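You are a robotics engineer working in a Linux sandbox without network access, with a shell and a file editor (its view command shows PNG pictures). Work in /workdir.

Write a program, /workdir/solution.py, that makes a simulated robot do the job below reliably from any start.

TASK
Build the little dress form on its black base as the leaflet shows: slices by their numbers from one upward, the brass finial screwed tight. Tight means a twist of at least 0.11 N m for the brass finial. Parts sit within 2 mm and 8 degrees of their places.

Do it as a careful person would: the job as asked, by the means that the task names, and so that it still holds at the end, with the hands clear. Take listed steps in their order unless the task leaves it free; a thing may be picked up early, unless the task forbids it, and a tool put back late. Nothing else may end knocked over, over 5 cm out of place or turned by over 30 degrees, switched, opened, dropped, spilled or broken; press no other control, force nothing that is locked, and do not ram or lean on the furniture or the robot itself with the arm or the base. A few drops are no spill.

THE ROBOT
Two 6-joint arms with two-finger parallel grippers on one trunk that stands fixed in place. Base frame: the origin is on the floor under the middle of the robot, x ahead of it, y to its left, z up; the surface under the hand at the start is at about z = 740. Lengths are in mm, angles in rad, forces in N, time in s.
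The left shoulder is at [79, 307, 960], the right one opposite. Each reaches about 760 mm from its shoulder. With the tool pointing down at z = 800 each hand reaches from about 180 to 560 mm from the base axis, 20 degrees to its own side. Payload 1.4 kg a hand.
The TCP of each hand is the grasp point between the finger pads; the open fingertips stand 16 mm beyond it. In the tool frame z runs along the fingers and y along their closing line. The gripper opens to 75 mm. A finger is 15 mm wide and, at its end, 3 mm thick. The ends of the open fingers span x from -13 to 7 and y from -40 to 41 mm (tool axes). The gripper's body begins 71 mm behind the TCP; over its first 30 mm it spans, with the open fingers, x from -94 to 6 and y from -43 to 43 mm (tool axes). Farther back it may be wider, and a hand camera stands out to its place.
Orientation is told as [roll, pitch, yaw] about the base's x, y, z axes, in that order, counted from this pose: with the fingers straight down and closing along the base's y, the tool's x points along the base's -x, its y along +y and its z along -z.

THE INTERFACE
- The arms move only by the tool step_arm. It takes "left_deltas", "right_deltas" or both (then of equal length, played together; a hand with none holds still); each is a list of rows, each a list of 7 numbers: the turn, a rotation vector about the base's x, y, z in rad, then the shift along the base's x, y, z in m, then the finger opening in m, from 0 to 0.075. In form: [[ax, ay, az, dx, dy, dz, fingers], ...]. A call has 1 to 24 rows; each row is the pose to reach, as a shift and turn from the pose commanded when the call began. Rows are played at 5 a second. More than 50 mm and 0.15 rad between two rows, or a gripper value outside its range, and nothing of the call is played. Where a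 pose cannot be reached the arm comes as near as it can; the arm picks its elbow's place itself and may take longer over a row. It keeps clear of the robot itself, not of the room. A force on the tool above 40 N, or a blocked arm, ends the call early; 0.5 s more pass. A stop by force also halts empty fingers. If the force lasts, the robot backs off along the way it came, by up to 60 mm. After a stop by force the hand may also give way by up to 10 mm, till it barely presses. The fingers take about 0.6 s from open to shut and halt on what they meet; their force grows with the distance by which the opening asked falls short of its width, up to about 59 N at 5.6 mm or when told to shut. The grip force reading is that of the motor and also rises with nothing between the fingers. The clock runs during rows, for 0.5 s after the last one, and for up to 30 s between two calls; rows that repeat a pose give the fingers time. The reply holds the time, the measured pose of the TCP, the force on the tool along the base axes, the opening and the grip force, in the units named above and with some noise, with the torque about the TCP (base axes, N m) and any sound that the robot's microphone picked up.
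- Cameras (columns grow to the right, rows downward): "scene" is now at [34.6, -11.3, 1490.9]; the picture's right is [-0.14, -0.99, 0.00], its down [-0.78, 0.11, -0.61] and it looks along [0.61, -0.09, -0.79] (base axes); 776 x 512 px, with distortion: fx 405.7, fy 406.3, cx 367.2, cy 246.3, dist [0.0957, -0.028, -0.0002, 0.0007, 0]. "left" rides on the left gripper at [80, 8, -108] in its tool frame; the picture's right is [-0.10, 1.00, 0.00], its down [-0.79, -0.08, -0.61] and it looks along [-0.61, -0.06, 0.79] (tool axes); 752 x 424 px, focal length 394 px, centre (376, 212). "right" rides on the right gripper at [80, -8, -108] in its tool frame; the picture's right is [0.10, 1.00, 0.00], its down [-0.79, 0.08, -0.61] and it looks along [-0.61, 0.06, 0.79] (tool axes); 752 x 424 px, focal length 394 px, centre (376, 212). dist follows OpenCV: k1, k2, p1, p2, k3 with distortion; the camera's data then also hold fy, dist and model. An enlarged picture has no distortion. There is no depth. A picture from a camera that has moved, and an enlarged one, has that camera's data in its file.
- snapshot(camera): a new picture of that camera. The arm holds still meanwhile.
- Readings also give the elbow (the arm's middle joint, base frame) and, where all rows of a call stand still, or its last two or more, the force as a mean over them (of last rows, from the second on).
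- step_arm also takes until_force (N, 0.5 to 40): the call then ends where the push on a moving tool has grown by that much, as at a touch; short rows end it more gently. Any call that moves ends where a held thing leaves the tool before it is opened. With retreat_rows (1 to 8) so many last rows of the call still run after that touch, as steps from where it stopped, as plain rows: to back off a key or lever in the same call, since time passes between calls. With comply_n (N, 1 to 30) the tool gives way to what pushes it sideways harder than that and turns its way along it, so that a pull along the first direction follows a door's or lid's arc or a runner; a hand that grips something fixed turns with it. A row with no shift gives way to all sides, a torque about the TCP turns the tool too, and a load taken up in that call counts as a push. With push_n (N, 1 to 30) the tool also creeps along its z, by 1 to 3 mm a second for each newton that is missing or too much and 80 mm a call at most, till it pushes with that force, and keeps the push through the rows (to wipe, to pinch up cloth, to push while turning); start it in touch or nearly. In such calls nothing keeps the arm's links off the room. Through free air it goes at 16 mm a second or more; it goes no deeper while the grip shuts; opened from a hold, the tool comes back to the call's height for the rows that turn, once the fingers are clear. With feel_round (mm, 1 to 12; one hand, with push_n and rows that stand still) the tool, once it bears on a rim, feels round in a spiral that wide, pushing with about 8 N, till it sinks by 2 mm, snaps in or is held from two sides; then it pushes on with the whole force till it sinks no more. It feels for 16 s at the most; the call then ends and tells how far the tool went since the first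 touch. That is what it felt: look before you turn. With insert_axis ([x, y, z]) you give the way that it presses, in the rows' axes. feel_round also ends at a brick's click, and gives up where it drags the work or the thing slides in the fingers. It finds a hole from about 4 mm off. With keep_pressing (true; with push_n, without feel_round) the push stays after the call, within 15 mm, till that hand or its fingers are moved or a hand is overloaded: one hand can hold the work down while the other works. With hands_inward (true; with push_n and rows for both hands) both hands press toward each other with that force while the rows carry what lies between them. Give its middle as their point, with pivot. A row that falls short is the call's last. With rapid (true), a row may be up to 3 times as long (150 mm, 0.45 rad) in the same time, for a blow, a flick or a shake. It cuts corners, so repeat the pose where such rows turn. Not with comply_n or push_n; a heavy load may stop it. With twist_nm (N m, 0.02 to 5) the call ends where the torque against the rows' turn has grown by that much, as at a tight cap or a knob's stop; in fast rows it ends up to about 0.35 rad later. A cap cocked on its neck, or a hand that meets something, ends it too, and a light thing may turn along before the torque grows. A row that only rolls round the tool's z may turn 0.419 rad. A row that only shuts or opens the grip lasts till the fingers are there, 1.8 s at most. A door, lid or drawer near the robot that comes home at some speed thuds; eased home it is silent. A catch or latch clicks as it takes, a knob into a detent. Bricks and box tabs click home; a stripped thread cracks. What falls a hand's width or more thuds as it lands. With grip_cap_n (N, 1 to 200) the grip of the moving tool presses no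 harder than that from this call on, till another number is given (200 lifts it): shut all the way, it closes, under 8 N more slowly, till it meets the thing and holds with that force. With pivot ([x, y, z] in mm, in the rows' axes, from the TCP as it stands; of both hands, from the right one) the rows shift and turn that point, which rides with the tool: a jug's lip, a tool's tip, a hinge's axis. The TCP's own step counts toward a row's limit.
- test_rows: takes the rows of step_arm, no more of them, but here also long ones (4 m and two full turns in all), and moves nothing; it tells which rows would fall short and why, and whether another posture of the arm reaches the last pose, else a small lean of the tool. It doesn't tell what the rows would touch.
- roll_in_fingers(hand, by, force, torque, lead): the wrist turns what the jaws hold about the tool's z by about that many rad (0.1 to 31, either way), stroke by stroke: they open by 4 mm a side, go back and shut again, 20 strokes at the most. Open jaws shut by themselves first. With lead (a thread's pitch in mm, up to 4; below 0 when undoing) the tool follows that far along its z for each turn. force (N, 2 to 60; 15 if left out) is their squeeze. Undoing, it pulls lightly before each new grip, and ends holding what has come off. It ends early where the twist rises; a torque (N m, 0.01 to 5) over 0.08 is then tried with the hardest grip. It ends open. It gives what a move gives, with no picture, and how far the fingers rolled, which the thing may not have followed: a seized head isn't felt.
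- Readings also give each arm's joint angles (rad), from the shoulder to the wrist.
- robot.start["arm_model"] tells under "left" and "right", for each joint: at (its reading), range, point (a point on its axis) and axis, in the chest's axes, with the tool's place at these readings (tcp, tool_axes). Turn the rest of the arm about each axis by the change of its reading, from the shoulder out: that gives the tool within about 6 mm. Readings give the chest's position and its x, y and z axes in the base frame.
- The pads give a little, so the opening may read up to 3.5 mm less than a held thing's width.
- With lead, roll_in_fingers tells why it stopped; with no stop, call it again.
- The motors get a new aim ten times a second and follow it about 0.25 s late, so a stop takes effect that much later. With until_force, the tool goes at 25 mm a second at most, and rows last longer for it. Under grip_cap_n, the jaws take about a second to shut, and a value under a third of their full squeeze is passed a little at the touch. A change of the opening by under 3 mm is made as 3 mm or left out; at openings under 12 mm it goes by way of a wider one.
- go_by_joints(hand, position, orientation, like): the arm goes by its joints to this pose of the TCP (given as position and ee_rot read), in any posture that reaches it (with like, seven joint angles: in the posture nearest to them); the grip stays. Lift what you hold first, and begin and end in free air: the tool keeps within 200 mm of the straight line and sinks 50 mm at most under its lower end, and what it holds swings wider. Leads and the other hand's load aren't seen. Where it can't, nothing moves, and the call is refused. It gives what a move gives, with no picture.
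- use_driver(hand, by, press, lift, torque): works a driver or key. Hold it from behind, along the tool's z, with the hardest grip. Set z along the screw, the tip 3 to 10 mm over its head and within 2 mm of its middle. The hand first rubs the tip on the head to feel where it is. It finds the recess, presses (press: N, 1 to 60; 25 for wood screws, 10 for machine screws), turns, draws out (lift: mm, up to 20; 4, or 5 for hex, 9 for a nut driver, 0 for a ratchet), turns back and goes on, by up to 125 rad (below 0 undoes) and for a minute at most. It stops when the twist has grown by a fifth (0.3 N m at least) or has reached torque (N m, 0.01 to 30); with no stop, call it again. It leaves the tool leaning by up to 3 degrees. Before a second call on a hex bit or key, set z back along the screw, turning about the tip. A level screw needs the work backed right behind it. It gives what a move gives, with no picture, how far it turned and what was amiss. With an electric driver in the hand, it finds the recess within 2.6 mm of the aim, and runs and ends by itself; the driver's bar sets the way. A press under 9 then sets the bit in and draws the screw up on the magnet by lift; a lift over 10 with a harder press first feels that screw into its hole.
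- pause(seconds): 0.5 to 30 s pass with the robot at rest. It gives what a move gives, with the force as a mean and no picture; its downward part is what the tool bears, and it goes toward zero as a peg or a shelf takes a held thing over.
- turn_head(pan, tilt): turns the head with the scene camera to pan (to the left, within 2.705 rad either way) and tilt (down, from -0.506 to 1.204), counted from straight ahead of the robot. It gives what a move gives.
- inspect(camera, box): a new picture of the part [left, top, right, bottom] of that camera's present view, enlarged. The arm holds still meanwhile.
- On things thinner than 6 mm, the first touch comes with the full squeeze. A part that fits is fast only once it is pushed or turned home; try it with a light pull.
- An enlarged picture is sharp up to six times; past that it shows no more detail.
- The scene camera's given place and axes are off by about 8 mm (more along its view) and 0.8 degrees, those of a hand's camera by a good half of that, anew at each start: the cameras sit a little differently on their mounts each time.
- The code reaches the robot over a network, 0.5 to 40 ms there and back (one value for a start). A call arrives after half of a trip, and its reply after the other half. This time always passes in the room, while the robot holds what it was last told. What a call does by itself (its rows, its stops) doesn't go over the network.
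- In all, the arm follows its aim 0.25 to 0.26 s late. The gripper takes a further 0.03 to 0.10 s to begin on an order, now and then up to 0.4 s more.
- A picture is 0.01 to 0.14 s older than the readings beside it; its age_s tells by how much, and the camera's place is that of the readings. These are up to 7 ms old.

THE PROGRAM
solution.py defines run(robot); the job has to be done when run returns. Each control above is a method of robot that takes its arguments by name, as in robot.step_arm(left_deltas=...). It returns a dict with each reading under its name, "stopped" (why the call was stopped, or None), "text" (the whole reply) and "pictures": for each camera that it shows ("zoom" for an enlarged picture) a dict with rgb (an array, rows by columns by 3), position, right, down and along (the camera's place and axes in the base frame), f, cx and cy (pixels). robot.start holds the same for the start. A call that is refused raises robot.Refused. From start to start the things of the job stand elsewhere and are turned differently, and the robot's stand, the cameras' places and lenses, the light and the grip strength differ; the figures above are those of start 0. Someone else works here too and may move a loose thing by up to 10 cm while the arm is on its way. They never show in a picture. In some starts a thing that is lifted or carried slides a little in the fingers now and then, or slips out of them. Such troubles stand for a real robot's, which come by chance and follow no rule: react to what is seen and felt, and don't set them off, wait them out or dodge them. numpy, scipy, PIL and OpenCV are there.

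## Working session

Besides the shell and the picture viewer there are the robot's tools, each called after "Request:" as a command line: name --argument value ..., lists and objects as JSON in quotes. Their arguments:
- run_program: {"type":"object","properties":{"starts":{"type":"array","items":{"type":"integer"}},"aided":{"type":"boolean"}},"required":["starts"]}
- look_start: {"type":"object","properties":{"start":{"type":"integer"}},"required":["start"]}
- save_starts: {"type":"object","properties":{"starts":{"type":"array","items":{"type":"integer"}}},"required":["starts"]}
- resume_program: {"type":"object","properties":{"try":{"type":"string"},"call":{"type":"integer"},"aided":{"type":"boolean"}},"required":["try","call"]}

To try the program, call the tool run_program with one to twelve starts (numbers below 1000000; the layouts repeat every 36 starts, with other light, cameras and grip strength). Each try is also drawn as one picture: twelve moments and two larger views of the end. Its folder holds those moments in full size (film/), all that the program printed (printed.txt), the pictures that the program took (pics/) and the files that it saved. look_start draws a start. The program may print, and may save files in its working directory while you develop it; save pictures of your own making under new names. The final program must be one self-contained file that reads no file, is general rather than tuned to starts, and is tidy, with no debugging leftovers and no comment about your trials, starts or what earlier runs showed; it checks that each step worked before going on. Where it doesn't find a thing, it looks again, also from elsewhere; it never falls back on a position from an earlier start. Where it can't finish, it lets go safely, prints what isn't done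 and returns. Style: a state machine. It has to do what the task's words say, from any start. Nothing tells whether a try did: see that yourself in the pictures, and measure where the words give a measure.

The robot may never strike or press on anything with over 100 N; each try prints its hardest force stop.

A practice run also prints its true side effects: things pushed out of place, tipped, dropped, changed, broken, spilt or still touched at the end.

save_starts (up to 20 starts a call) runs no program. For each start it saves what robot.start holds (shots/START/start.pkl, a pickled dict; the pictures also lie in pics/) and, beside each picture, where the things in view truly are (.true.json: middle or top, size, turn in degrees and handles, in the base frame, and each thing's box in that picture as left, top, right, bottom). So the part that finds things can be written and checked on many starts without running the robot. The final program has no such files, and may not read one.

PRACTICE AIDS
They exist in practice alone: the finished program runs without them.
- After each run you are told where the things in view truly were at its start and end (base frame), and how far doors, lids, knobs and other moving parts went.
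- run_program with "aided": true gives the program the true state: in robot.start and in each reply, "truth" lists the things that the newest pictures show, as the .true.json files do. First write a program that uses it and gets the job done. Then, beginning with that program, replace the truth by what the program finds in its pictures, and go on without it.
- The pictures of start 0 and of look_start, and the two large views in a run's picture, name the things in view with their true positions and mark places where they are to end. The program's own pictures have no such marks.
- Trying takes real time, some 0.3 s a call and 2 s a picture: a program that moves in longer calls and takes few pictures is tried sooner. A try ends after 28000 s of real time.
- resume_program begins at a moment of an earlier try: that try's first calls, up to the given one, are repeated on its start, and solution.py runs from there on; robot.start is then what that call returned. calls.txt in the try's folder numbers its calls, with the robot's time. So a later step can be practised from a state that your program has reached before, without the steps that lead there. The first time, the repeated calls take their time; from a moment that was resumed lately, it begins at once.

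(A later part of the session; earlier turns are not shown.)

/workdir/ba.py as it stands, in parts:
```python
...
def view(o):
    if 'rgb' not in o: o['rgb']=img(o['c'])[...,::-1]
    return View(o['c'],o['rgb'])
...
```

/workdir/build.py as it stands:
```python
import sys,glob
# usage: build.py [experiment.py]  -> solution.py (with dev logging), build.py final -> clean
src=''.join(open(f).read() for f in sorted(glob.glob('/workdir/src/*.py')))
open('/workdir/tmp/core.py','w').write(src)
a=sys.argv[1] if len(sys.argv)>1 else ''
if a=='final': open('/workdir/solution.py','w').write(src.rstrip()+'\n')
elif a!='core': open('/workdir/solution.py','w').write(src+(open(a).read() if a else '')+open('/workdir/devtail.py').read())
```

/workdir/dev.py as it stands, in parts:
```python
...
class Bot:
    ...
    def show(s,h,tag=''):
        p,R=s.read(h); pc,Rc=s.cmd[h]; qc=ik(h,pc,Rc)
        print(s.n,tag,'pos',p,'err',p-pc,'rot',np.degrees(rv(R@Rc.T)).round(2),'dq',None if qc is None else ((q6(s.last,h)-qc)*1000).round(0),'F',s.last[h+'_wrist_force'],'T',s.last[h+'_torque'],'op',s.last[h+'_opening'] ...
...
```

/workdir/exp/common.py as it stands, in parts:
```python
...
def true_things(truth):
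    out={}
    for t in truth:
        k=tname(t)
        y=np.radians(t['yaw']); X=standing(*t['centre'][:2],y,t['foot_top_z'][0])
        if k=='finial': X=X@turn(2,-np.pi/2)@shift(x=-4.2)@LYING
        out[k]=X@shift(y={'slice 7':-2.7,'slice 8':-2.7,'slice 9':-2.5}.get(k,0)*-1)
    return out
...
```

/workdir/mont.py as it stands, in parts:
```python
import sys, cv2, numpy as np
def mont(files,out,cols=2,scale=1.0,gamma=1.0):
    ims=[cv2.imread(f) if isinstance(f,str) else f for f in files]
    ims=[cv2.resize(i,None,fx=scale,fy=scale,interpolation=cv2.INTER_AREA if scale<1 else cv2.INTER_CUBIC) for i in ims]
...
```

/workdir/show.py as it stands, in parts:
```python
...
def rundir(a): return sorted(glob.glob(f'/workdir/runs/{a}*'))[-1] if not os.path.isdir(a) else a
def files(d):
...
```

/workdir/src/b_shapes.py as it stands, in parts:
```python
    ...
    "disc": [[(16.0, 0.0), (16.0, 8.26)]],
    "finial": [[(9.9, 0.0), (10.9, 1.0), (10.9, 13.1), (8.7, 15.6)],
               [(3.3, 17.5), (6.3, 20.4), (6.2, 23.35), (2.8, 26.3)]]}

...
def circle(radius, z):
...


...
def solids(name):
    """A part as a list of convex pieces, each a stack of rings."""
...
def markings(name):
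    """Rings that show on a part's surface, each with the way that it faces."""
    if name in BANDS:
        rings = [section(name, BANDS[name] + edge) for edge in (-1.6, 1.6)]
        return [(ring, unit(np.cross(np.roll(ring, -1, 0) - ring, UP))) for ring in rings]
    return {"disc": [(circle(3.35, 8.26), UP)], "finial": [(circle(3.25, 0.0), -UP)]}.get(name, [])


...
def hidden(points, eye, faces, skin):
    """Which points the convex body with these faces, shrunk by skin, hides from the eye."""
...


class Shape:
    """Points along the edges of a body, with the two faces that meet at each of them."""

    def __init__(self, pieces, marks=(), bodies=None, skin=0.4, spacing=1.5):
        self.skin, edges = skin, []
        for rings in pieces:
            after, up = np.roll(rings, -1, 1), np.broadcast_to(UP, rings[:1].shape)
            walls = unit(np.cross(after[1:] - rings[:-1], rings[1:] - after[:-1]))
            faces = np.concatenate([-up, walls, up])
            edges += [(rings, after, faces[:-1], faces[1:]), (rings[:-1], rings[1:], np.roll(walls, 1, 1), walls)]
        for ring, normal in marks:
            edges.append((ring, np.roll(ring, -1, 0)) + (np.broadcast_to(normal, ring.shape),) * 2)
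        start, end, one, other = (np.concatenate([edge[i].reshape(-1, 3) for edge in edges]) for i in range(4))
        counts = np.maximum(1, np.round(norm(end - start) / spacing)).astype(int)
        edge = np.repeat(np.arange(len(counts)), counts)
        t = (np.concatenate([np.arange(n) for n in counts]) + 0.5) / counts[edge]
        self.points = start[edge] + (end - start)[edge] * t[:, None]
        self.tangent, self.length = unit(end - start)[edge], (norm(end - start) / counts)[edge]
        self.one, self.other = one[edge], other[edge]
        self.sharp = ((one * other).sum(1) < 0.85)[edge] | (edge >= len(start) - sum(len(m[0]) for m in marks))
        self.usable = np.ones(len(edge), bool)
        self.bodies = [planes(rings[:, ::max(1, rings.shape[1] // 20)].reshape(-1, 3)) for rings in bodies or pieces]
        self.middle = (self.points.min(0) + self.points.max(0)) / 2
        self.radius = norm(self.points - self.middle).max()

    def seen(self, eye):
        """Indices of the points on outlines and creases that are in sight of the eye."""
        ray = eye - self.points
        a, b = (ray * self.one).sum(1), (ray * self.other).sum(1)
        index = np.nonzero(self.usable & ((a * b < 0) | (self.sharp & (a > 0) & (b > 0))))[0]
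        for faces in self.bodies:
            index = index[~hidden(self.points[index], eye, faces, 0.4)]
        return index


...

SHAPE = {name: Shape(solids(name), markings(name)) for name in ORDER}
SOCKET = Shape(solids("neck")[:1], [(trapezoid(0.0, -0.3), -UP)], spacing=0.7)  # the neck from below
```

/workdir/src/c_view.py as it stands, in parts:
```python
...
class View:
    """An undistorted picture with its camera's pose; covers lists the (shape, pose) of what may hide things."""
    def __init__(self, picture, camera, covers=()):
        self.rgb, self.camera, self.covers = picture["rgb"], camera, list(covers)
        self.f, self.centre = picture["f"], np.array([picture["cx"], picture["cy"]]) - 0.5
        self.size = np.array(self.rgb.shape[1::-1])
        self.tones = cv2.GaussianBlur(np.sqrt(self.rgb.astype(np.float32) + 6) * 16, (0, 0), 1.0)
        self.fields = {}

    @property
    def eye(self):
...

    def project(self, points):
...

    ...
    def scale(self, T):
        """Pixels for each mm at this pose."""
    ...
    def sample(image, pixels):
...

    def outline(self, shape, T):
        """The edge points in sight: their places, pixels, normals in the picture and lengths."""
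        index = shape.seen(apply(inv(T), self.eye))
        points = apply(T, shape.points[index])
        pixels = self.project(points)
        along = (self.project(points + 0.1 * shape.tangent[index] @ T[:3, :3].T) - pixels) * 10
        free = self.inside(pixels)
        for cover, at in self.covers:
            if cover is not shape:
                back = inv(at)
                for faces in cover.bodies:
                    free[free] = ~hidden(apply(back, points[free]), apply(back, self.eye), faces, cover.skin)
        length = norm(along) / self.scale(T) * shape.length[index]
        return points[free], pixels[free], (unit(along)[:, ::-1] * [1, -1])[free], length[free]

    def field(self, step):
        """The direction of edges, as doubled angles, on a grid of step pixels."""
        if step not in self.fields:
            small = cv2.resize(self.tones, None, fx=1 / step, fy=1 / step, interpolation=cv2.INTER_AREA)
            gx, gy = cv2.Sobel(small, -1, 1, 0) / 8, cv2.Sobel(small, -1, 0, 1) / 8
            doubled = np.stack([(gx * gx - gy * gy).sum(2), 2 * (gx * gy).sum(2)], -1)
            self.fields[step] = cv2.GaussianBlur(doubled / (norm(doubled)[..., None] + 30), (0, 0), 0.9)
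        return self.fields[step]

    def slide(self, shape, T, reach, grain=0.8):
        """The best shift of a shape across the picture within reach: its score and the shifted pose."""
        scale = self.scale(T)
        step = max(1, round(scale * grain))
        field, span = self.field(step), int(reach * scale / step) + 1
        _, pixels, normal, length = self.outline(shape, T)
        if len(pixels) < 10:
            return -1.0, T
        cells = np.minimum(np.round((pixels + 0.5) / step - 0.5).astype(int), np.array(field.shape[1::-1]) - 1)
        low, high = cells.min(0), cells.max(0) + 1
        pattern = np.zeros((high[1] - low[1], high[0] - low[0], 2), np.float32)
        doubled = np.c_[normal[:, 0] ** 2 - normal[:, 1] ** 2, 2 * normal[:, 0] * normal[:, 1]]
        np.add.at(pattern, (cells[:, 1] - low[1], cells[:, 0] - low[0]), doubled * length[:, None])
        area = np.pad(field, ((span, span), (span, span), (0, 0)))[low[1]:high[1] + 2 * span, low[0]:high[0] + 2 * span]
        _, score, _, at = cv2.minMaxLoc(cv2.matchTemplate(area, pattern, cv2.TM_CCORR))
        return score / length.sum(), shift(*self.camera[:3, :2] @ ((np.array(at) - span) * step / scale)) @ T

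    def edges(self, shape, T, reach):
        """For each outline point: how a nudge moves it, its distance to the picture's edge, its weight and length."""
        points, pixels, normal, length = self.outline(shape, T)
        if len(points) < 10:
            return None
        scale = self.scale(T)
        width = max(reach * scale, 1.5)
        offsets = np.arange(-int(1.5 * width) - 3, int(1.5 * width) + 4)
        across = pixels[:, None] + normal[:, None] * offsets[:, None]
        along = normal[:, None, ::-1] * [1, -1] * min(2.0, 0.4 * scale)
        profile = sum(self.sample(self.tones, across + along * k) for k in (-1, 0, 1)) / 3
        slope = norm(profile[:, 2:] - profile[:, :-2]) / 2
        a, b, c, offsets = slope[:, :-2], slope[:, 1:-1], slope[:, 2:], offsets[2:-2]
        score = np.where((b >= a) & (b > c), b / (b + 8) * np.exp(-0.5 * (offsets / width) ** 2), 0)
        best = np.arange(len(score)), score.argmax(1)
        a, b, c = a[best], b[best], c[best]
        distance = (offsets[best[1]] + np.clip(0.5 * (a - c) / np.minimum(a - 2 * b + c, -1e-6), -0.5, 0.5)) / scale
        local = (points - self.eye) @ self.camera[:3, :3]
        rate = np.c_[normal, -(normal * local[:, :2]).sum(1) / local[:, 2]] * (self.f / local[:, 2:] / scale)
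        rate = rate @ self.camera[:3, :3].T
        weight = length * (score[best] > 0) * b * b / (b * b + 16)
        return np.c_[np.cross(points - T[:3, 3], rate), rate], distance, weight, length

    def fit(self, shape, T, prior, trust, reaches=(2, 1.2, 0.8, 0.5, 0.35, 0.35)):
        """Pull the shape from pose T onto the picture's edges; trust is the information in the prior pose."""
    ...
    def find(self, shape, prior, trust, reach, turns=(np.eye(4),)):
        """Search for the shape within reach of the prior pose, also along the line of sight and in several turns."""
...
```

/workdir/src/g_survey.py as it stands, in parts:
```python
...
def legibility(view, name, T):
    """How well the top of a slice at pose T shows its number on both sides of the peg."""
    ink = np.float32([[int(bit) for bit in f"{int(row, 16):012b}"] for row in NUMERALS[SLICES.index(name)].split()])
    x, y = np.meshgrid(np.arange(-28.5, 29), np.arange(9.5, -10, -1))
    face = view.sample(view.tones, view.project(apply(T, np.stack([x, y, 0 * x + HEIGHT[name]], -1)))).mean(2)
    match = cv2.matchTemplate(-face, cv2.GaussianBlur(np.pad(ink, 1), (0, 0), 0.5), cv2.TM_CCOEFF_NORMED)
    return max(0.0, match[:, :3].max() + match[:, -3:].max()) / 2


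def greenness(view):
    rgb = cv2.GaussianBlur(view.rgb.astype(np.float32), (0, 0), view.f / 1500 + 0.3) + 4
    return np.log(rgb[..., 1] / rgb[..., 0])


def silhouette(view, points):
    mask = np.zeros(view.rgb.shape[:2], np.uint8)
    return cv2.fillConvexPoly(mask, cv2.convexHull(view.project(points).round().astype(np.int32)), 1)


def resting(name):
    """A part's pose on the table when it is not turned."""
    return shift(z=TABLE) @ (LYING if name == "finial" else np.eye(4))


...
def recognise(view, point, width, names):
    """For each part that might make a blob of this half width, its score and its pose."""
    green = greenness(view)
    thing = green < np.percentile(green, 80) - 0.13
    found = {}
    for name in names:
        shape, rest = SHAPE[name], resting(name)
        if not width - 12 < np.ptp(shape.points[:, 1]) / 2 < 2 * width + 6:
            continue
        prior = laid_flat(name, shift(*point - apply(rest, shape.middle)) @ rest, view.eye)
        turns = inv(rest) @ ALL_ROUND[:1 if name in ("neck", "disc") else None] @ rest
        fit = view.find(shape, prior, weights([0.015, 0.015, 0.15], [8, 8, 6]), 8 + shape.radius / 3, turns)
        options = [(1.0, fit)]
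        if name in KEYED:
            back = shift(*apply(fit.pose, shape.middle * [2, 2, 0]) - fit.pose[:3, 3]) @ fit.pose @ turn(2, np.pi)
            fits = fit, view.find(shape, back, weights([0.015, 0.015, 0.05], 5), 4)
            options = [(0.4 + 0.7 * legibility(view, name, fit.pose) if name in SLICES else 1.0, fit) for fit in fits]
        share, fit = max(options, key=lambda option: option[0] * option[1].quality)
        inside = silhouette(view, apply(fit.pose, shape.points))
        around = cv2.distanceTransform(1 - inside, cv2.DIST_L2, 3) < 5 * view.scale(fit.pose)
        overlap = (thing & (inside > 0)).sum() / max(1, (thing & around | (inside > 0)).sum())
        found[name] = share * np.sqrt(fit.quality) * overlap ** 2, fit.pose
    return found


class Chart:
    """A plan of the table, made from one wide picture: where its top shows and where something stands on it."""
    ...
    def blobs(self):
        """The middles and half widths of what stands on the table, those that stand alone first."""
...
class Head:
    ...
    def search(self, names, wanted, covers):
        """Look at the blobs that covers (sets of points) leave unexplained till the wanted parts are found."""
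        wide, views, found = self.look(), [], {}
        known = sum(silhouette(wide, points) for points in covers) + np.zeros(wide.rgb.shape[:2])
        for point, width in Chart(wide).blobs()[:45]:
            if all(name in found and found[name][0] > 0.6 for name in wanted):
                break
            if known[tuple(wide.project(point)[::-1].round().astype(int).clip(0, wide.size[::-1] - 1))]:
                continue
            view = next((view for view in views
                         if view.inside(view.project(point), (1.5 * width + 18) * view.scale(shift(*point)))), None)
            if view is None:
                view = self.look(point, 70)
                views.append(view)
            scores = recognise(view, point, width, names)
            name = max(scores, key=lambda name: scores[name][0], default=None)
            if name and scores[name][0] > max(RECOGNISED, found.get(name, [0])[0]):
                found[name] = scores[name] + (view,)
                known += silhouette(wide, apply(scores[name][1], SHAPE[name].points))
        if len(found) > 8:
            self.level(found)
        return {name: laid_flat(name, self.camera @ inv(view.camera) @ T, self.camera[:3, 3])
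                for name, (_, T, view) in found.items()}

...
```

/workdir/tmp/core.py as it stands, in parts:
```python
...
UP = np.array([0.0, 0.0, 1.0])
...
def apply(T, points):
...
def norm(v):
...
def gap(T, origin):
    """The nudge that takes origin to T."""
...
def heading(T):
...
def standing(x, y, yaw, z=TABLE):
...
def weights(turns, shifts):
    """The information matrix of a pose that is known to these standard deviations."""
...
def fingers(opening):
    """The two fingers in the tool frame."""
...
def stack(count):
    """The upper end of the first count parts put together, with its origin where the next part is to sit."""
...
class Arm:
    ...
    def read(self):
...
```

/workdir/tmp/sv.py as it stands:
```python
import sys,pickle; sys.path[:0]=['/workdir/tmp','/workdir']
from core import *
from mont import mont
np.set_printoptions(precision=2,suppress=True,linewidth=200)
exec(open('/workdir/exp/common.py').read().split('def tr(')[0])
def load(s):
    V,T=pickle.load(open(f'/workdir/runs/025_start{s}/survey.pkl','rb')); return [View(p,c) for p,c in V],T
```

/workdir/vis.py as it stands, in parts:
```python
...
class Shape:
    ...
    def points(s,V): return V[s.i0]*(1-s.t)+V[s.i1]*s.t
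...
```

View /workdir/tmp/m1.png

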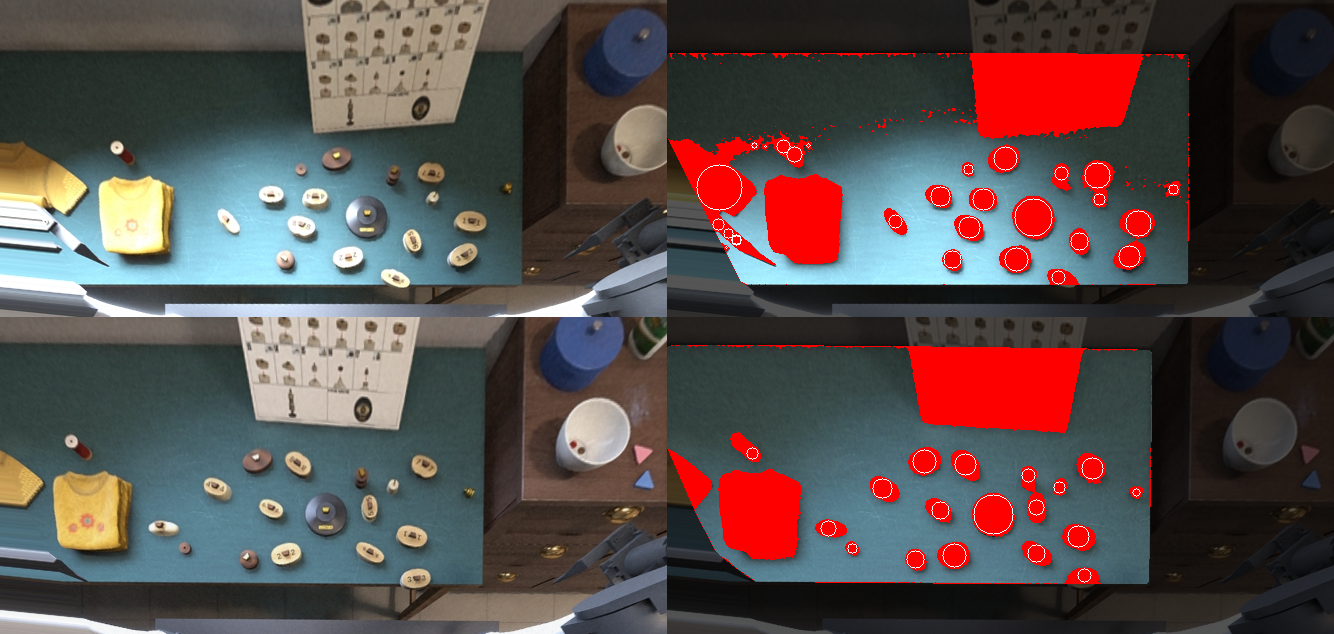

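```bash
cd /workdir; python3 - <<'E'
import re
p='src/c_view.py'; s=open(p).read()
s=s.replace('''        self.tones = cv2.GaussianBlur(np.sqrt(self.rgb.astype(np.float32) + 6) * 16, (0, 0), 1.0)
        self.fields = {}
''','''        self.layers, self.fields = {}, {}
''')
s=s.replace('''    def outline(self, shape, T):''','''    def tint(self, one, other):
        """The logarithm of the ratio of two colour channels, which shadows hardly change."""
        rgb = cv2.GaussianBlur(self.rgb.astype(np.float32), (0, 0), min(self.f / 1500 + 0.3, 1.2)) + 4
        return np.log(rgb[..., one] / rgb[..., other])

    def brass(self):
        """How much of each pixel shows brass, with its white highlights filled in."""
        mask = np.clip((self.tint(1, 2) - 0.45) / 0.25, 0, 1)
        solid = ndimage.binary_fill_holes(cv2.morphologyEx(mask, cv2.MORPH_CLOSE, np.ones((5, 5))) > 0.5)
        return np.maximum(mask, ndimage.binary_erosion(solid, border_value=1))

    def tones(self, knurled=False):
        """The picture as edges are sought in it; for a knurled part the brass is painted over in one colour."""
        if knurled not in self.layers:
            rgb = self.rgb.astype(np.float32)
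            if knurled:
                rgb += self.brass()[..., None] * (np.float32([255, 200, 0]) - rgb)
            self.layers[knurled] = cv2.GaussianBlur(np.sqrt(rgb + 6) * 16, (0, 0), 1.0)
        return self.layers[knurled]

    def outline(self, shape, T):''')
s=s.replace('''    def field(self, step):
        """The direction of edges, as doubled angles, on a grid of step pixels."""
        if step not in self.fields:
            small = cv2.resize(self.tones, None,''','''    def field(self, step, knurled):
        """The direction of edges, as doubled angles, on a grid of step pixels."""
        if (step, knurled) not in self.fields:
            small = cv2.resize(self.tones(knurled), None,''')
s=s.replace("self.fields[step] = ","self.fields[step, knurled] = ").replace("return self.fields[step]","return self.fields[step, knurled]")
s=s.replace("self.field(step), int","self.field(step, shape.knurled), int").replace("self.sample(self.tones, across","self.sample(self.tones(shape.knurled), across")
open(p,'w').write(s)
p='src/b_shapes.py'; s=open(p).read()
s=s.replace("skin=0.4, spacing=1.5):\n        self.skin, edges = skin, []","skin=0.4, spacing=1.5, knurled=False):\n        self.skin, self.knurled, edges = skin, knurled, []")
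s=s.replace("Shape(solids(name), markings(name)) for","Shape(solids(name), markings(name), knurled=name == \"finial\") for")
s=s.replace('''    return {"disc": [(circle(3.35, 8.26), UP)], "finial": [(circle(3.25, 0.0), -UP)]}.get(name, [])''','''    label = np.array([[-20.3, -37.5, 14.1], [-20.3, -45.5, 11.8], [20.3, -45.5, 11.8], [20.3, -37.5, 14.1]])
    return {"disc": [(circle(3.35, 8.26), UP)], "base": [(label, UP)]}.get(name, [])''')
open(p,'w').write(s)
p='src/g_survey.py'; s=open(p).read()
s=s.replace("view.sample(view.tones,","view.sample(view.tones(),")
s=re.sub(r'def greenness\(view\):.*?\n\n\n','',s,1,re.S).replace("greenness(view)","view.tint(1, 0)")
open(p,'w').write(s)
E
python3 build.py core; cd tmp; cat > t7.py <<'E'
from sv import *
ims=[]
for s in (0,3,4,8):
    V,T=load(s)
    for p,r in Chart(V[0]).blobs():
        if r>50: break
    v=max(V[1:],key=lambda v:np.minimum(v.project(p),v.size-v.project(p)).min())
    T=recognise(v,p,r,['base'])['base']; print(s,T[0],np.degrees(heading(T[1])))
    f=v.find(SHAPE['base'],standing(*T[1][:2,3],-np.pi/2,T[1][2,3]),weights([.015,.015,.05],5),6); print(f.quality,np.degrees(heading(f.pose)))
    im=cv2.resize(np.uint8(255*(v.rgb/255)**.6),None,fx=1.5,fy=1.5)
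    for q in v.outline(SHAPE['base'],f.pose)[1]: cv2.circle(im,tuple(((q+.5)*1.5).astype(int)),1,(255,0,0),-1)
    c=(v.project(p)*1.5).astype(int); ims.append(np.pad(im,((330,330),(330,330),(0,0)))[c[1]+50:c[1]+610,c[0]+30:c[0]+630])
mont([i[...,::-1] for i in ims],'m1.png',2)
E
python3 t7.py
```

```text
0 0.6665091111946032 -88.41669311512136
0.5122179631095463 -89.10204388640133
3 0.7394941102694936 -89.80709507499364
0.6012233305937968 -89.78508145462222
4 0.6733286605424661 -91.18542806448727
0.5480839594585452 -91.19334806084302
8 0.6449469254664038 -90.77535331125354
0.581530631512155 -89.47937645722938<stdin>:46: DeprecationWarning: 'count' is passed as positional argument
```

View /workdir/tmp/m1.png

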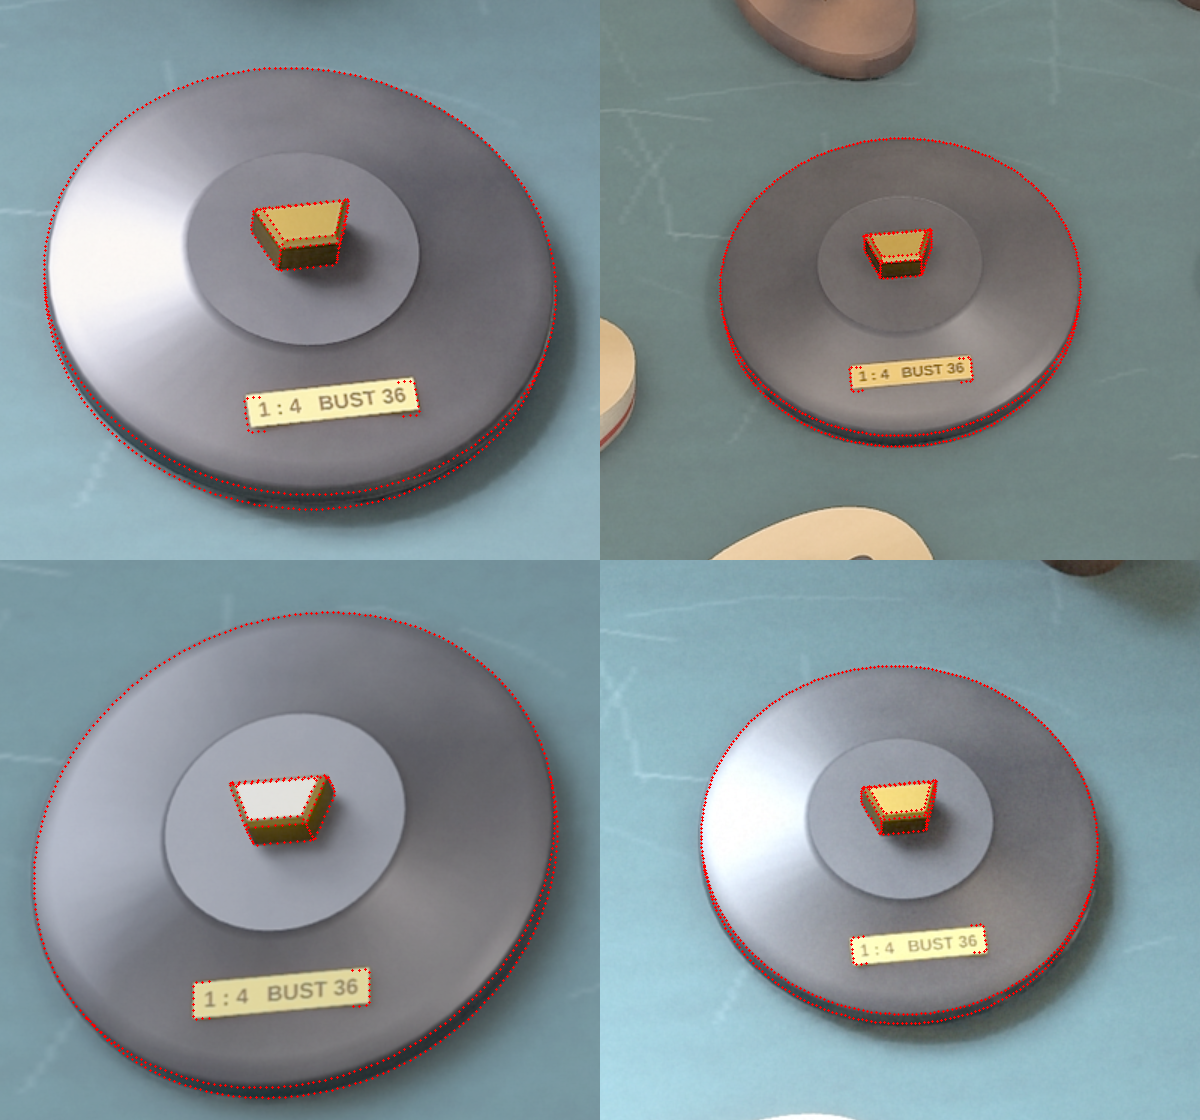

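```bash
cd /workdir; python3 - <<'E'
p='src/b_shapes.py'; s=open(p).read()
s=s.replace("[[-20.3, -37.5, 14.1], [-20.3, -45.5, 11.8], [20.3, -45.5, 11.8], [20.3, -37.5, 14.1]]","[[-20.0, -38.5, 16.0], [-20.0, -46.3, 13.5], [20.0, -46.3, 13.5], [20.0, -38.5, 16.0]]")
s=s.replace('"base": [(label, UP)]','"base": [(label, UP), (circle(28.0, 18.9), UP)]')
open(p,'w').write(s)
p='src/g_survey.py'; s=open(p).read()
a=s.index('def silhouette'); b=s.index('def resting')
s=s[:a]+'''def silhouette(view, shape, T):
    mask = np.zeros(view.rgb.shape[:2], np.uint8)
    for piece in shape.pieces:
        cv2.fillConvexPoly(mask, cv2.convexHull(view.project(apply(T, piece)).round().astype(np.int32)), 1)
    return mask


'''+s[b:]
s=s.replace("inside = silhouette(view, apply(fit.pose, shape.points))","inside = silhouette(view, shape, fit.pose)")
s=s.replace("known += silhouette(wide, apply(scores[name][1], SHAPE[name].points))","known += silhouette(wide, SHAPE[name], scores[name][1])")
s=s.replace("sum(silhouette(wide, points) for points in covers)","sum(silhouette(wide, *cover) for cover in covers)").replace("covers (sets of points)","covers, as (shape, pose),")
s=s.replace("    thing = green < np.percentile(green, 80) - 0.13\n","    things = green < np.percentile(green, 80) - 0.13\n")
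s=s.replace("        overlap = (thing &","        thing = view.brass() > 0.5 if shape.knurled else things\n        overlap = (thing &")
open(p,'w').write(s)
p='src/b_shapes.py'; s=open(p).read()
s=s.replace("        self.usable = np.ones(len(edge), bool)\n","        self.usable, self.pieces = np.ones(len(edge), bool), [rings.reshape(-1, 3) for rings in pieces]\n")
open(p,'w').write(s)
E
python3 build.py core; cd tmp; (python3 t3.py 0 1 2 3 4 5 > o1.txt &  python3 t3.py 6 7 8 9 10 11 > o2.txt; wait); cat o1.txt o2.txt
```

```text
0 miss [] t38 off [16.  1.] rot -0.7 res 0.7 max 2.2 scale 1.002 yaw {} base [ 511. -139.] -90.0
    be:65/0 s2:75/46 hm:75/30 s1:88/55 s8:72/40 s3:80/51 s6:77/36 s7:83/34 s9:86/47 s5:76/36 ft:77/23 s4:87/44 sr:83/32 ft:40/29 sm:82/23 nk:28/25 nk:32/30 nk:80/37 dc:74/25 fl:57/13
1 miss [] t35 off [-2.  8.] rot -0.2 res 0.8 max 1.8 scale 1.000 yaw {} base [493.  18.] -90.0
    be:72/0 s1:92/55 hm:76/27 s7:88/38 s2:81/50 s4:92/42 s8:74/51 s3:83/50 s9:87/45 s5:77/37 ft:82/28 s6:73/36 sr:84/29 sm:82/29 dc:31/27 nk:27/25 nk:82/22 dc:75/24 fl:47/23
2 miss [] t29 off [-8. 11.] rot 0.4 res 0.9 max 2.0 scale 1.001 yaw {} base [488.  20.] -90.0
    be:68/0 hm:70/24 s2:77/46 s7:80/35 s1:84/52 s8:77/52 s4:84/43 s9:81/42 ft:71/27 s6:73/37 s5:68/36 sr:78/31 s3:69/49 sm:70/29 sm:0/0 nk:77/26 dc:69/32 fl:49/18
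3 miss [] t33 off [5. 3.] rot -0.2 res 0.9 max 2.3 scale 1.001 yaw {} base [550. -37.] -90.0
    be:72/0 s8:82/47 s4:92/45 s2:92/56 hm:81/29 s3:83/50 s1:87/59 s7:84/41 ft:79/21 s5:76/37 s9:87/40 s6:88/35 sr:85/32 sm:80/28 nk:86/32 dc:78/21 fl:55/14
4 miss [] t34 off [ 1. -8.] rot 0.3 res 0.9 max 2.0 scale 1.002 yaw {} base [396. 152.] -90.0
    be:69/0 s1:90/56 s7:86/31 hm:76/29 s2:84/46 s3:82/53 s6:80/37 s8:72/44 s4:88/43 s5:71/37 s9:86/47 ft:77/30 sr:84/29 sm:77/25 nk:80/40 dc:76/30 fl:53/21 fl:28/0 fl:24/0
5 miss [] t47 off [ 2. -4.] rot 0.2 res 0.8 max 2.1 scale 1.001 yaw {} base [498. -94.] -90.0
    be:74/0 hm:76/30 s4:91/42 s8:81/46 s2:90/53 s3:85/50 s9:92/38 s1:88/53 s7:84/36 s6:87/37 s5:83/34 ft:84/32 sr:85/33 sm:80/27 sm:30/29 dc:31/29 dc:32/28 dc:31/27 dc:32/29 dc:31/29 sm:29/28 sm:30/27 dc:27/27 sm:29/26 nk:78/29 dc:83/21 sm:15/15 fl:55/16 be:46/0
6 miss [] t39 off [  0. -14.] rot 0.7 res 0.7 max 1.9 scale 1.002 yaw {} base [ 496. -154.] -90.0
    be:63/0 hm:36/18 s1:92/66 s3:77/60 s8:76/48 s2:75/46 s7:85/32 s5:74/33 hm:73/32 s4:86/40 s9:88/43 s6:75/36 ft:71/22 sr:81/28 sm:82/28 nk:28/23 dc:31/30 nk:73/34 dc:74/24 fl:54/15
7 miss [] t36 off [-2. -0.] rot 0.1 res 0.7 max 2.4 scale 1.000 yaw {} base [393. -91.] -90.0
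    be:74/0 be:20/0 s1:94/55 hm:79/32 s3:82/60 s8:76/45 s2:90/54 s4:85/40 s7:84/40 s6:89/37 s9:85/37 ft:72/30 s5:78/34 sr:71/32 sm:82/32 sm:30/27 dc:31/29 dc:80/41 nk:85/34 fl:58/20 sr:22/19
8 miss ['slice 7'] t41 off [-8. -9.] rot 0.2 res 0.8 max 2.4 scale 0.998 yaw {} base [437. -99.] -90.0
    be:64/0 be:8/0 s1:77/51 s2:76/50 hm:69/29 s8:69/40 s3:73/51 s4:87/40 s6:76/37 s5:62/33 ft:73/22 dc:28/28 sm:28/25 s9:61/33 sm:70/30 sr:82/27 nk:70/27 fl:58/22 dc:69/31 sm:0/0 dc:0/0 fl:0/0 be:0/0 ft:28/27 sm:16/15 sr:22/16 sm:24/20 s1:0/0
9 miss [] t35 off [-11.  -2.] rot 0.1 res 0.8 max 2.4 scale 1.002 yaw {} base [ 434. -193.] -90.0
    be:73/0 s1:97/56 s8:74/43 s2:87/45 hm:84/30 s3:76/42 s7:84/41 s9:93/39 s4:88/44 s6:87/38 s5:81/37 ft:82/26 sr:80/32 sm:82/25 nk:26/26 dc:30/26 dc:80/20 nk:73/21 fl:60/17 be:63/0
10 miss [] t35 off [-10.  -7.] rot 0.4 res 0.6 max 1.3 scale 1.000 yaw {} base [435.   3.] -90.0
    be:72/0 s8:73/42 s1:91/58 s2:74/45 s7:93/37 hm:79/30 s3:82/65 s6:75/34 s4:91/43 s9:90/46 ft:75/21 s5:79/41 sr:77/25 sm:85/33 nk:32/32 nk:26/26 nk:33/28 nk:76/21 dc:78/22 fl:46/13
11 miss [] t35 off [-8. -9.] rot 0.7 res 0.8 max 2.5 scale 1.001 yaw {} base [ 437. -149.] -90.0
    be:68/0 s2:80/44 s3:80/47 s7:82/39 s8:80/53 s1:88/53 hm:80/32 s9:87/48 s6:77/42 s4:87/45 s5:72/36 ft:80/31 sr:84/30 sm:80/30 nk:28/26 dc:30/30 nk:79/40 dc:79/24 fl:60/14
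```

```bash
cd /workdir/tmp; cat > t7.py <<'E'
from sv import *
ims=[]
for s,k in [(s,'finial') for s in (0,1,2,4,6,10,11)]+[(8,'slice 7')]:
    V,T=load(s); X=true_things(T.values()); B=Chart(V[0]).blobs()
    p,r=min(B,key=lambda b:norm(b[0][:2]-X[k][:2,3]))
    v=max(V[1:],key=lambda v:np.minimum(v.project(p),v.size-v.project(p)).min())
    sc,P=recognise(v,p,r,[k])[k]; f=v.fit(SHAPE[k],P,P,weights(.02,3),(.5,.35)); print(s,'%.2f %.2f'%(sc,f.quality),r,P[:3,3])
    z=(7 if k=='finial' else 2.2)/v.scale(P); im=cv2.resize(np.uint8(np.clip(v.tones(k=='finial')**2/256-6,0,255)),None,fx=z,fy=z)
    for q in v.outline(SHAPE[k],P)[1]: cv2.circle(im,tuple(((q+.5)*z).astype(int)),1,(255,0,0),-1)
    c=(v.project(apply(P,SHAPE[k].middle))*z).astype(int); ims.append(np.pad(im,((150,150),(150,150),(0,0)))[c[1]:c[1]+300,c[0]:c[0]+300])
mont([i[...,::-1] for i in ims],'m1.png',4)
E
python3 t7.py
```

```text
0 0.57 0.38 10.958669286446625 [ 420.98 -577.07  750.59]
1 0.47 0.34 12.978521669664003 [ 576.5  -402.54  755.27]
2 0.49 0.42 14.96526932929197 [ 559.29 -411.1   754.82]
4 0.53 0.40 12.716145680393563 [ 379.02 -241.48  751.92]
6 0.54 0.40 13.150891744440335 [ 326.28 -492.42  752.5 ]
10 0.46 0.36 12.937106284980459 [ 543.79 -295.71  749.38]
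11 0.60 0.43 12.715222826613896 [ 351.81 -607.32  756.47]Traceback (most recent call last):
  File "/workdir/tmp/t7.py", line 7, in <module>
    sc,P=recognise(v,p,r,[k])[k]; f=v.fit(SHAPE[k],P,P,weights(.02,3),(.5,.35)); print(s,'%.2f %.2f'%(sc,f.quality),r,P[:3,3])
         ~~~~~~~~~~~~~~~~~~~~^^^
KeyError: 'slice 7'
```

View /workdir/tmp/m1.png

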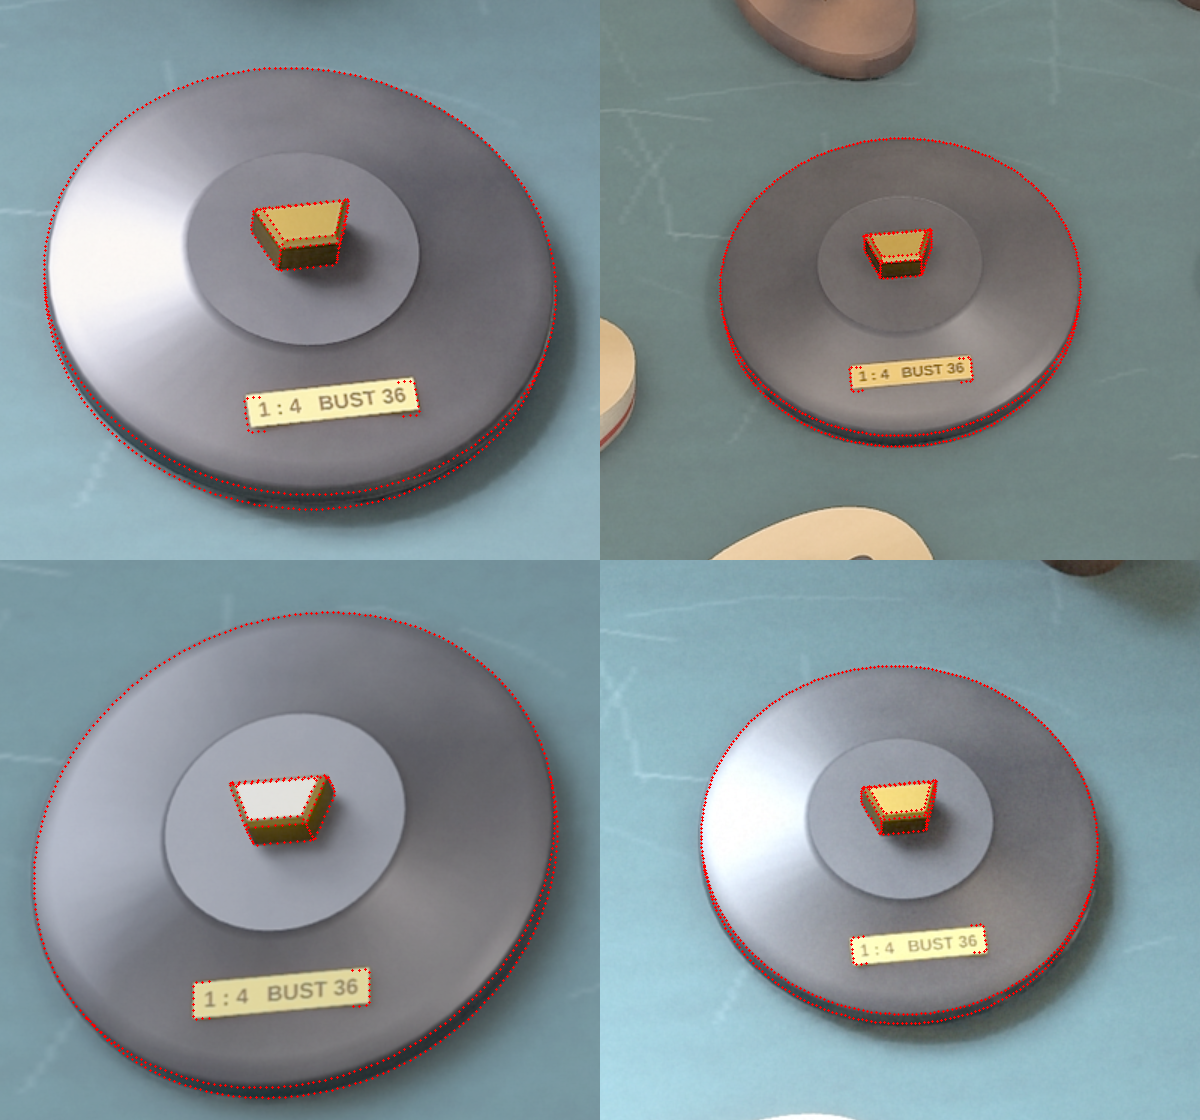

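```bash
cd /workdir; python3 - <<'E'
p='src/b_shapes.py'; s=open(p).read()
s=s.replace('''        """Indices of the points on outlines and creases that are in sight of the eye."""''','''        """Indices of the points on outlines and creases in sight of the eye; a knurled body shows only its silhouette."""''')
s=s.replace('''            index = index[~hidden(self.points[index], eye, faces, 0.4)]
''','''            for viewer in (eye, -100 * eye)[:1 + self.knurled]:
                index = index[~hidden(self.points[index], viewer, faces, 0.4 if viewer is eye else 0.2)]
''')
s=s.replace("self.sharp = ((one * other).sum(1) < 0.85)[edge] |","self.sharp = ((one * other).sum(1) < (-1 if knurled else 0.85))[edge] |")
open(p,'w').write(s)
p='src/g_survey.py'; s=open(p).read()
s=s.replace("width - 12 < np.ptp","width - 22 < np.ptp")
open(p,'w').write(s)
E
python3 build.py core; cd tmp; python3 t7.py
```

```text
0 0.80 0.75 10.958669286446625 [ 421.36 -577.84  749.81]
1 0.59 0.55 12.978521669664003 [ 576.75 -402.74  754.87]
2 0.61 0.68 14.96526932929197 [ 559.55 -411.4   754.37]
4 0.67 0.63 12.716145680393563 [ 378.78 -241.44  752.23]
6 0.75 0.74 13.150891744440335 [ 326.39 -492.53  752.32]
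10 0.57 0.54 12.937106284980459 [ 543.55 -295.52  749.86]
11 0.83 0.81 12.715222826613896 [ 352.09 -607.89  755.73]
8 0.75 0.86 41.76750991855434 [ 564.45 -286.82  745.33]
```

View /workdir/tmp/m1.png

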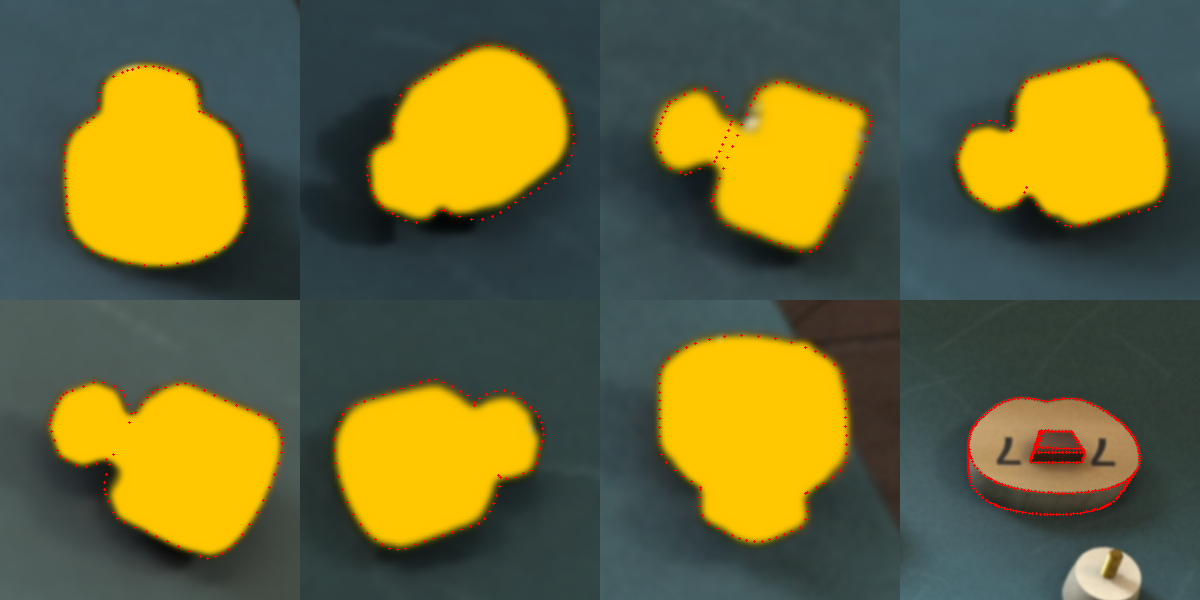

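```bash
cd /workdir; python3 - <<'E'
p='src/b_shapes.py'; s=open(p).read()
s=s.replace("(10.9, 13.1), (8.7, 15.6)],\n","(10.9, 13.1), (8.7, 15.6)], [(3.3, 15.0), (3.3, 18.0)],\n")
open(p,'w').write(s)
E
python3 build.py core; cat show.py; ls runs/019_start0 runs/019_start0/pics | head -20
```

```text
"""show.py run pic [pic..] -> tmp/m1.png with fit overlays"""
import sys,glob,pickle,cv2,os,numpy as np
from mont import mont
def rundir(a): return sorted(glob.glob(f'/workdir/runs/{a}*'))[-1] if not os.path.isdir(a) else a
def files(d):
    fs=sorted(glob.glob(d+'/pics/*.png'),key=lambda f:int(os.path.basename(f).split('_')[0])); L=pickle.load(open(d+'/log.pkl','rb'))[0]; n=sum(len(l['pics']) for l in L); return [None]+fs[-n:]
if __name__=='__main__':
    d=rundir(sys.argv[1]); L,F=pickle.load(open(d+'/log.pkl','rb')); fs=files(d); ims=[]
    A=[a for a in sys.argv[2:] if '=' not in a]; O=dict(a.split('=') for a in sys.argv[2:] if '=' in a)
    for a in A:
        n=int(a.rstrip('r')); im=cv2.imread(fs[n]); im=(255*(im/255.)**float(O.get('g',.8))).astype(np.uint8); y=0; txt=[]
        last={f['name']:f for f in F if f['pic']==n}
        for i,f in enumerate(last.values()):
            col=[(0,0,255),(0,255,0),(255,0,255),(0,255,255),(255,80,0)][i%5]
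            if not a.endswith('r'):
                for u in f['px']: cv2.circle(im,tuple(np.round(u*16).astype(int).tolist()),12,col,-1,cv2.LINE_AA,4)
            txt.append(('%s %.2f'%(f['name'],f['q']),col))
        if im.shape[1]==752: im=im[::-1,::-1].copy()
        for t,col in [(str(n),(255,255,255))]+txt[:6]: y+=22; cv2.putText(im,t,(5,y),0,.7,(0,0,0),4); cv2.putText(im,t,(5,y),0,.7,col,2)
        ims.append(im)
    cols=int(O.get('c',2 if len(ims)<=6 else 3)); mont(ims,'/workdir/tmp/m1.png',cols,float(O.get('s',.8 if cols<=2 else .6)))
runs/019_start0:
calls.txt
dev.txt
film
film.png
log.pkl
pics
printed.txt
solution.py
st_caught.pkl
st_five.pkl

runs/019_start0/pics:
769_zoom.json
769_zoom.png
773_zoom.json
773_zoom.png
775_zoom.json
775_zoom.png
777_zoom.json
```

```bash
cd /workdir/tmp; cat > t8.py <<'E'
from sv import *
import show
d=show.rundir('019'); L,F=pickle.load(open(d+'/log.pkl','rb')); fs=show.files(d)
plain=Shape(solids('finial'),[(circle(3.25,0.),-UP)]); S=stack(16)
for f in F:
    if f['name']!='finial': continue
    cov=[(fingers(f['width']) if n=='fingers' else S if n.startswith('stack') else None,T) for n,T in f['covers']]; cov=[c for c in cov if c[0]]
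    v=View(dict(rgb=cv2.imread(fs[f['pic']])[...,::-1].copy(),f=f['f'],cx=f['c'][0]+.5,cy=f['c'][1]+.5),f['camera'],cov)
    a=f['args']; fn=(lambda s:v.find(s,*a[:3])) if np.ndim(a[2])==0 else (lambda s:v.fit(s,*a))
    g=fn(SHAPE['finial']); e=gap(g.pose,f['pose']); print(f['pic'],'%.2f %.2f'%(f['q'],g.quality),np.degrees(e[:3]).round(1),(e[3:]@f['camera'][:3,:3]).round(1),'%.1f'%v.scale(g.pose))
    if f['pic'] in map(int,sys.argv[1:]):
        im=np.uint8(np.clip(v.tones(True)**2/256-6,0,255))//2+v.rgb//2
        for q in v.outline(SHAPE['finial'],g.pose)[1]: cv2.circle(im,tuple((q+.5).astype(int)),1,(255,0,0),-1)
        globals().setdefault('I',[]).append(im[::-1,::-1,::-1])
mont(I,'m1.png',3,.6)
E
python3 t8.py 1 3 6 9 10 16 | head -40
```

```text
1 0.47 0.57 [0. 0. 0.] [-0.1 -0.1  0. ] 9.9
2 0.58 0.93 [-0.  -0.  -0.7] [-0.1  0.1  0.4] 10.0
3 0.61 0.78 [ 0.   0.1 -0.1] [-0.  -0.8  1.2] 11.6
4 0.58 0.88 [-0.  -0.1 -0.2] [-0.   0.   0.1] 13.7
4 0.87 0.99 [-0.1 -0.4 -0.2] [ 0.2 -0.2  2.1] 13.8
6 0.87 0.93 [ 0.  -0.1 -0. ] [-0.1  0.  -0. ] 8.6
6 0.88 0.92 [ 0.3 -0.4  0. ] [-0.1  0.   0.2] 8.6
8 0.75 0.54 [ 0.1  0.  -0. ] [-0.1  0.  -0. ] 6.1
9 0.50 0.71 [-0.1  0.1 -0. ] [-0.1 -0.4 -0.1] 6.0
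10 0.78 0.65 [-0.   0.1 -0. ] [ 0.1 -0.1  0. ] 6.0
11 0.50 0.68 [-0.2  0.  -0. ] [-0.1 -0.4 -0.2] 6.0
12 0.80 0.67 [ 0.  -0.1  0. ] [-0.1 -0.  -0. ] 6.0
13 0.46 0.68 [-0.2  0.2 -0. ] [-0.5  0.1  0.1] 6.0
14 0.65 0.40 [0.  0.1 0. ] [-0.2  0.  -0. ] 6.1
15 0.46 0.69 [-0.1  0.2 -0. ] [-0.4 -0.2  0.2] 6.0
16 0.62 0.54 [ 0. -0.  0.] [ 0.1 -0.1 -0. ] 6.1
17 0.72 0.77 [-0.3  0.1  0. ] [-0.7  0.9 -0.2] 6.0
18 0.68 0.72 [-0.2  0.4  0. ] [0.2 0.1 0.1] 5.7
19 0.61 0.83 [0.  0.2 0. ] [ 0.  -0.2  0. ] 5.9
20 0.52 0.42 [-0.2  0.  -0. ] [-0.  -0.1  0.1] 5.9
21 0.54 0.40 [-0. -0.  0.] [ 0.1 -0.2  0. ] 5.9
23 0.64 0.55 [-0.  -0.1  0. ] [-0.1 -0.3  0. ] 6.0
24 0.63 0.67 [-0.   0.1  0. ] [-0.1 -0.1  0. ] 5.9
26 0.74 0.89 [ 0.1  0.  -0. ] [ 0.3 -0.1  0. ] 6.0
27 0.61 0.59 [-0.1  0.1  0. ] [-0.4 -0.3  0. ] 5.9
29 0.73 0.52 [0.2 0.1 0. ] [-0.  -0.2  0.1] 6.0
30 0.61 0.77 [-0.1  0.2  0. ] [-0.5 -0.3  0.1] 5.9
32 0.73 0.68 [0.1 0.1 0. ] [-0.1 -0.2  0.1] 6.0
33 0.61 0.78 [-0.1  0.1  0. ] [-0.3 -0.1  0.1] 5.9
35 0.69 0.69 [0.1 0.1 0. ] [ 0.  -0.2  0.1] 5.9
```

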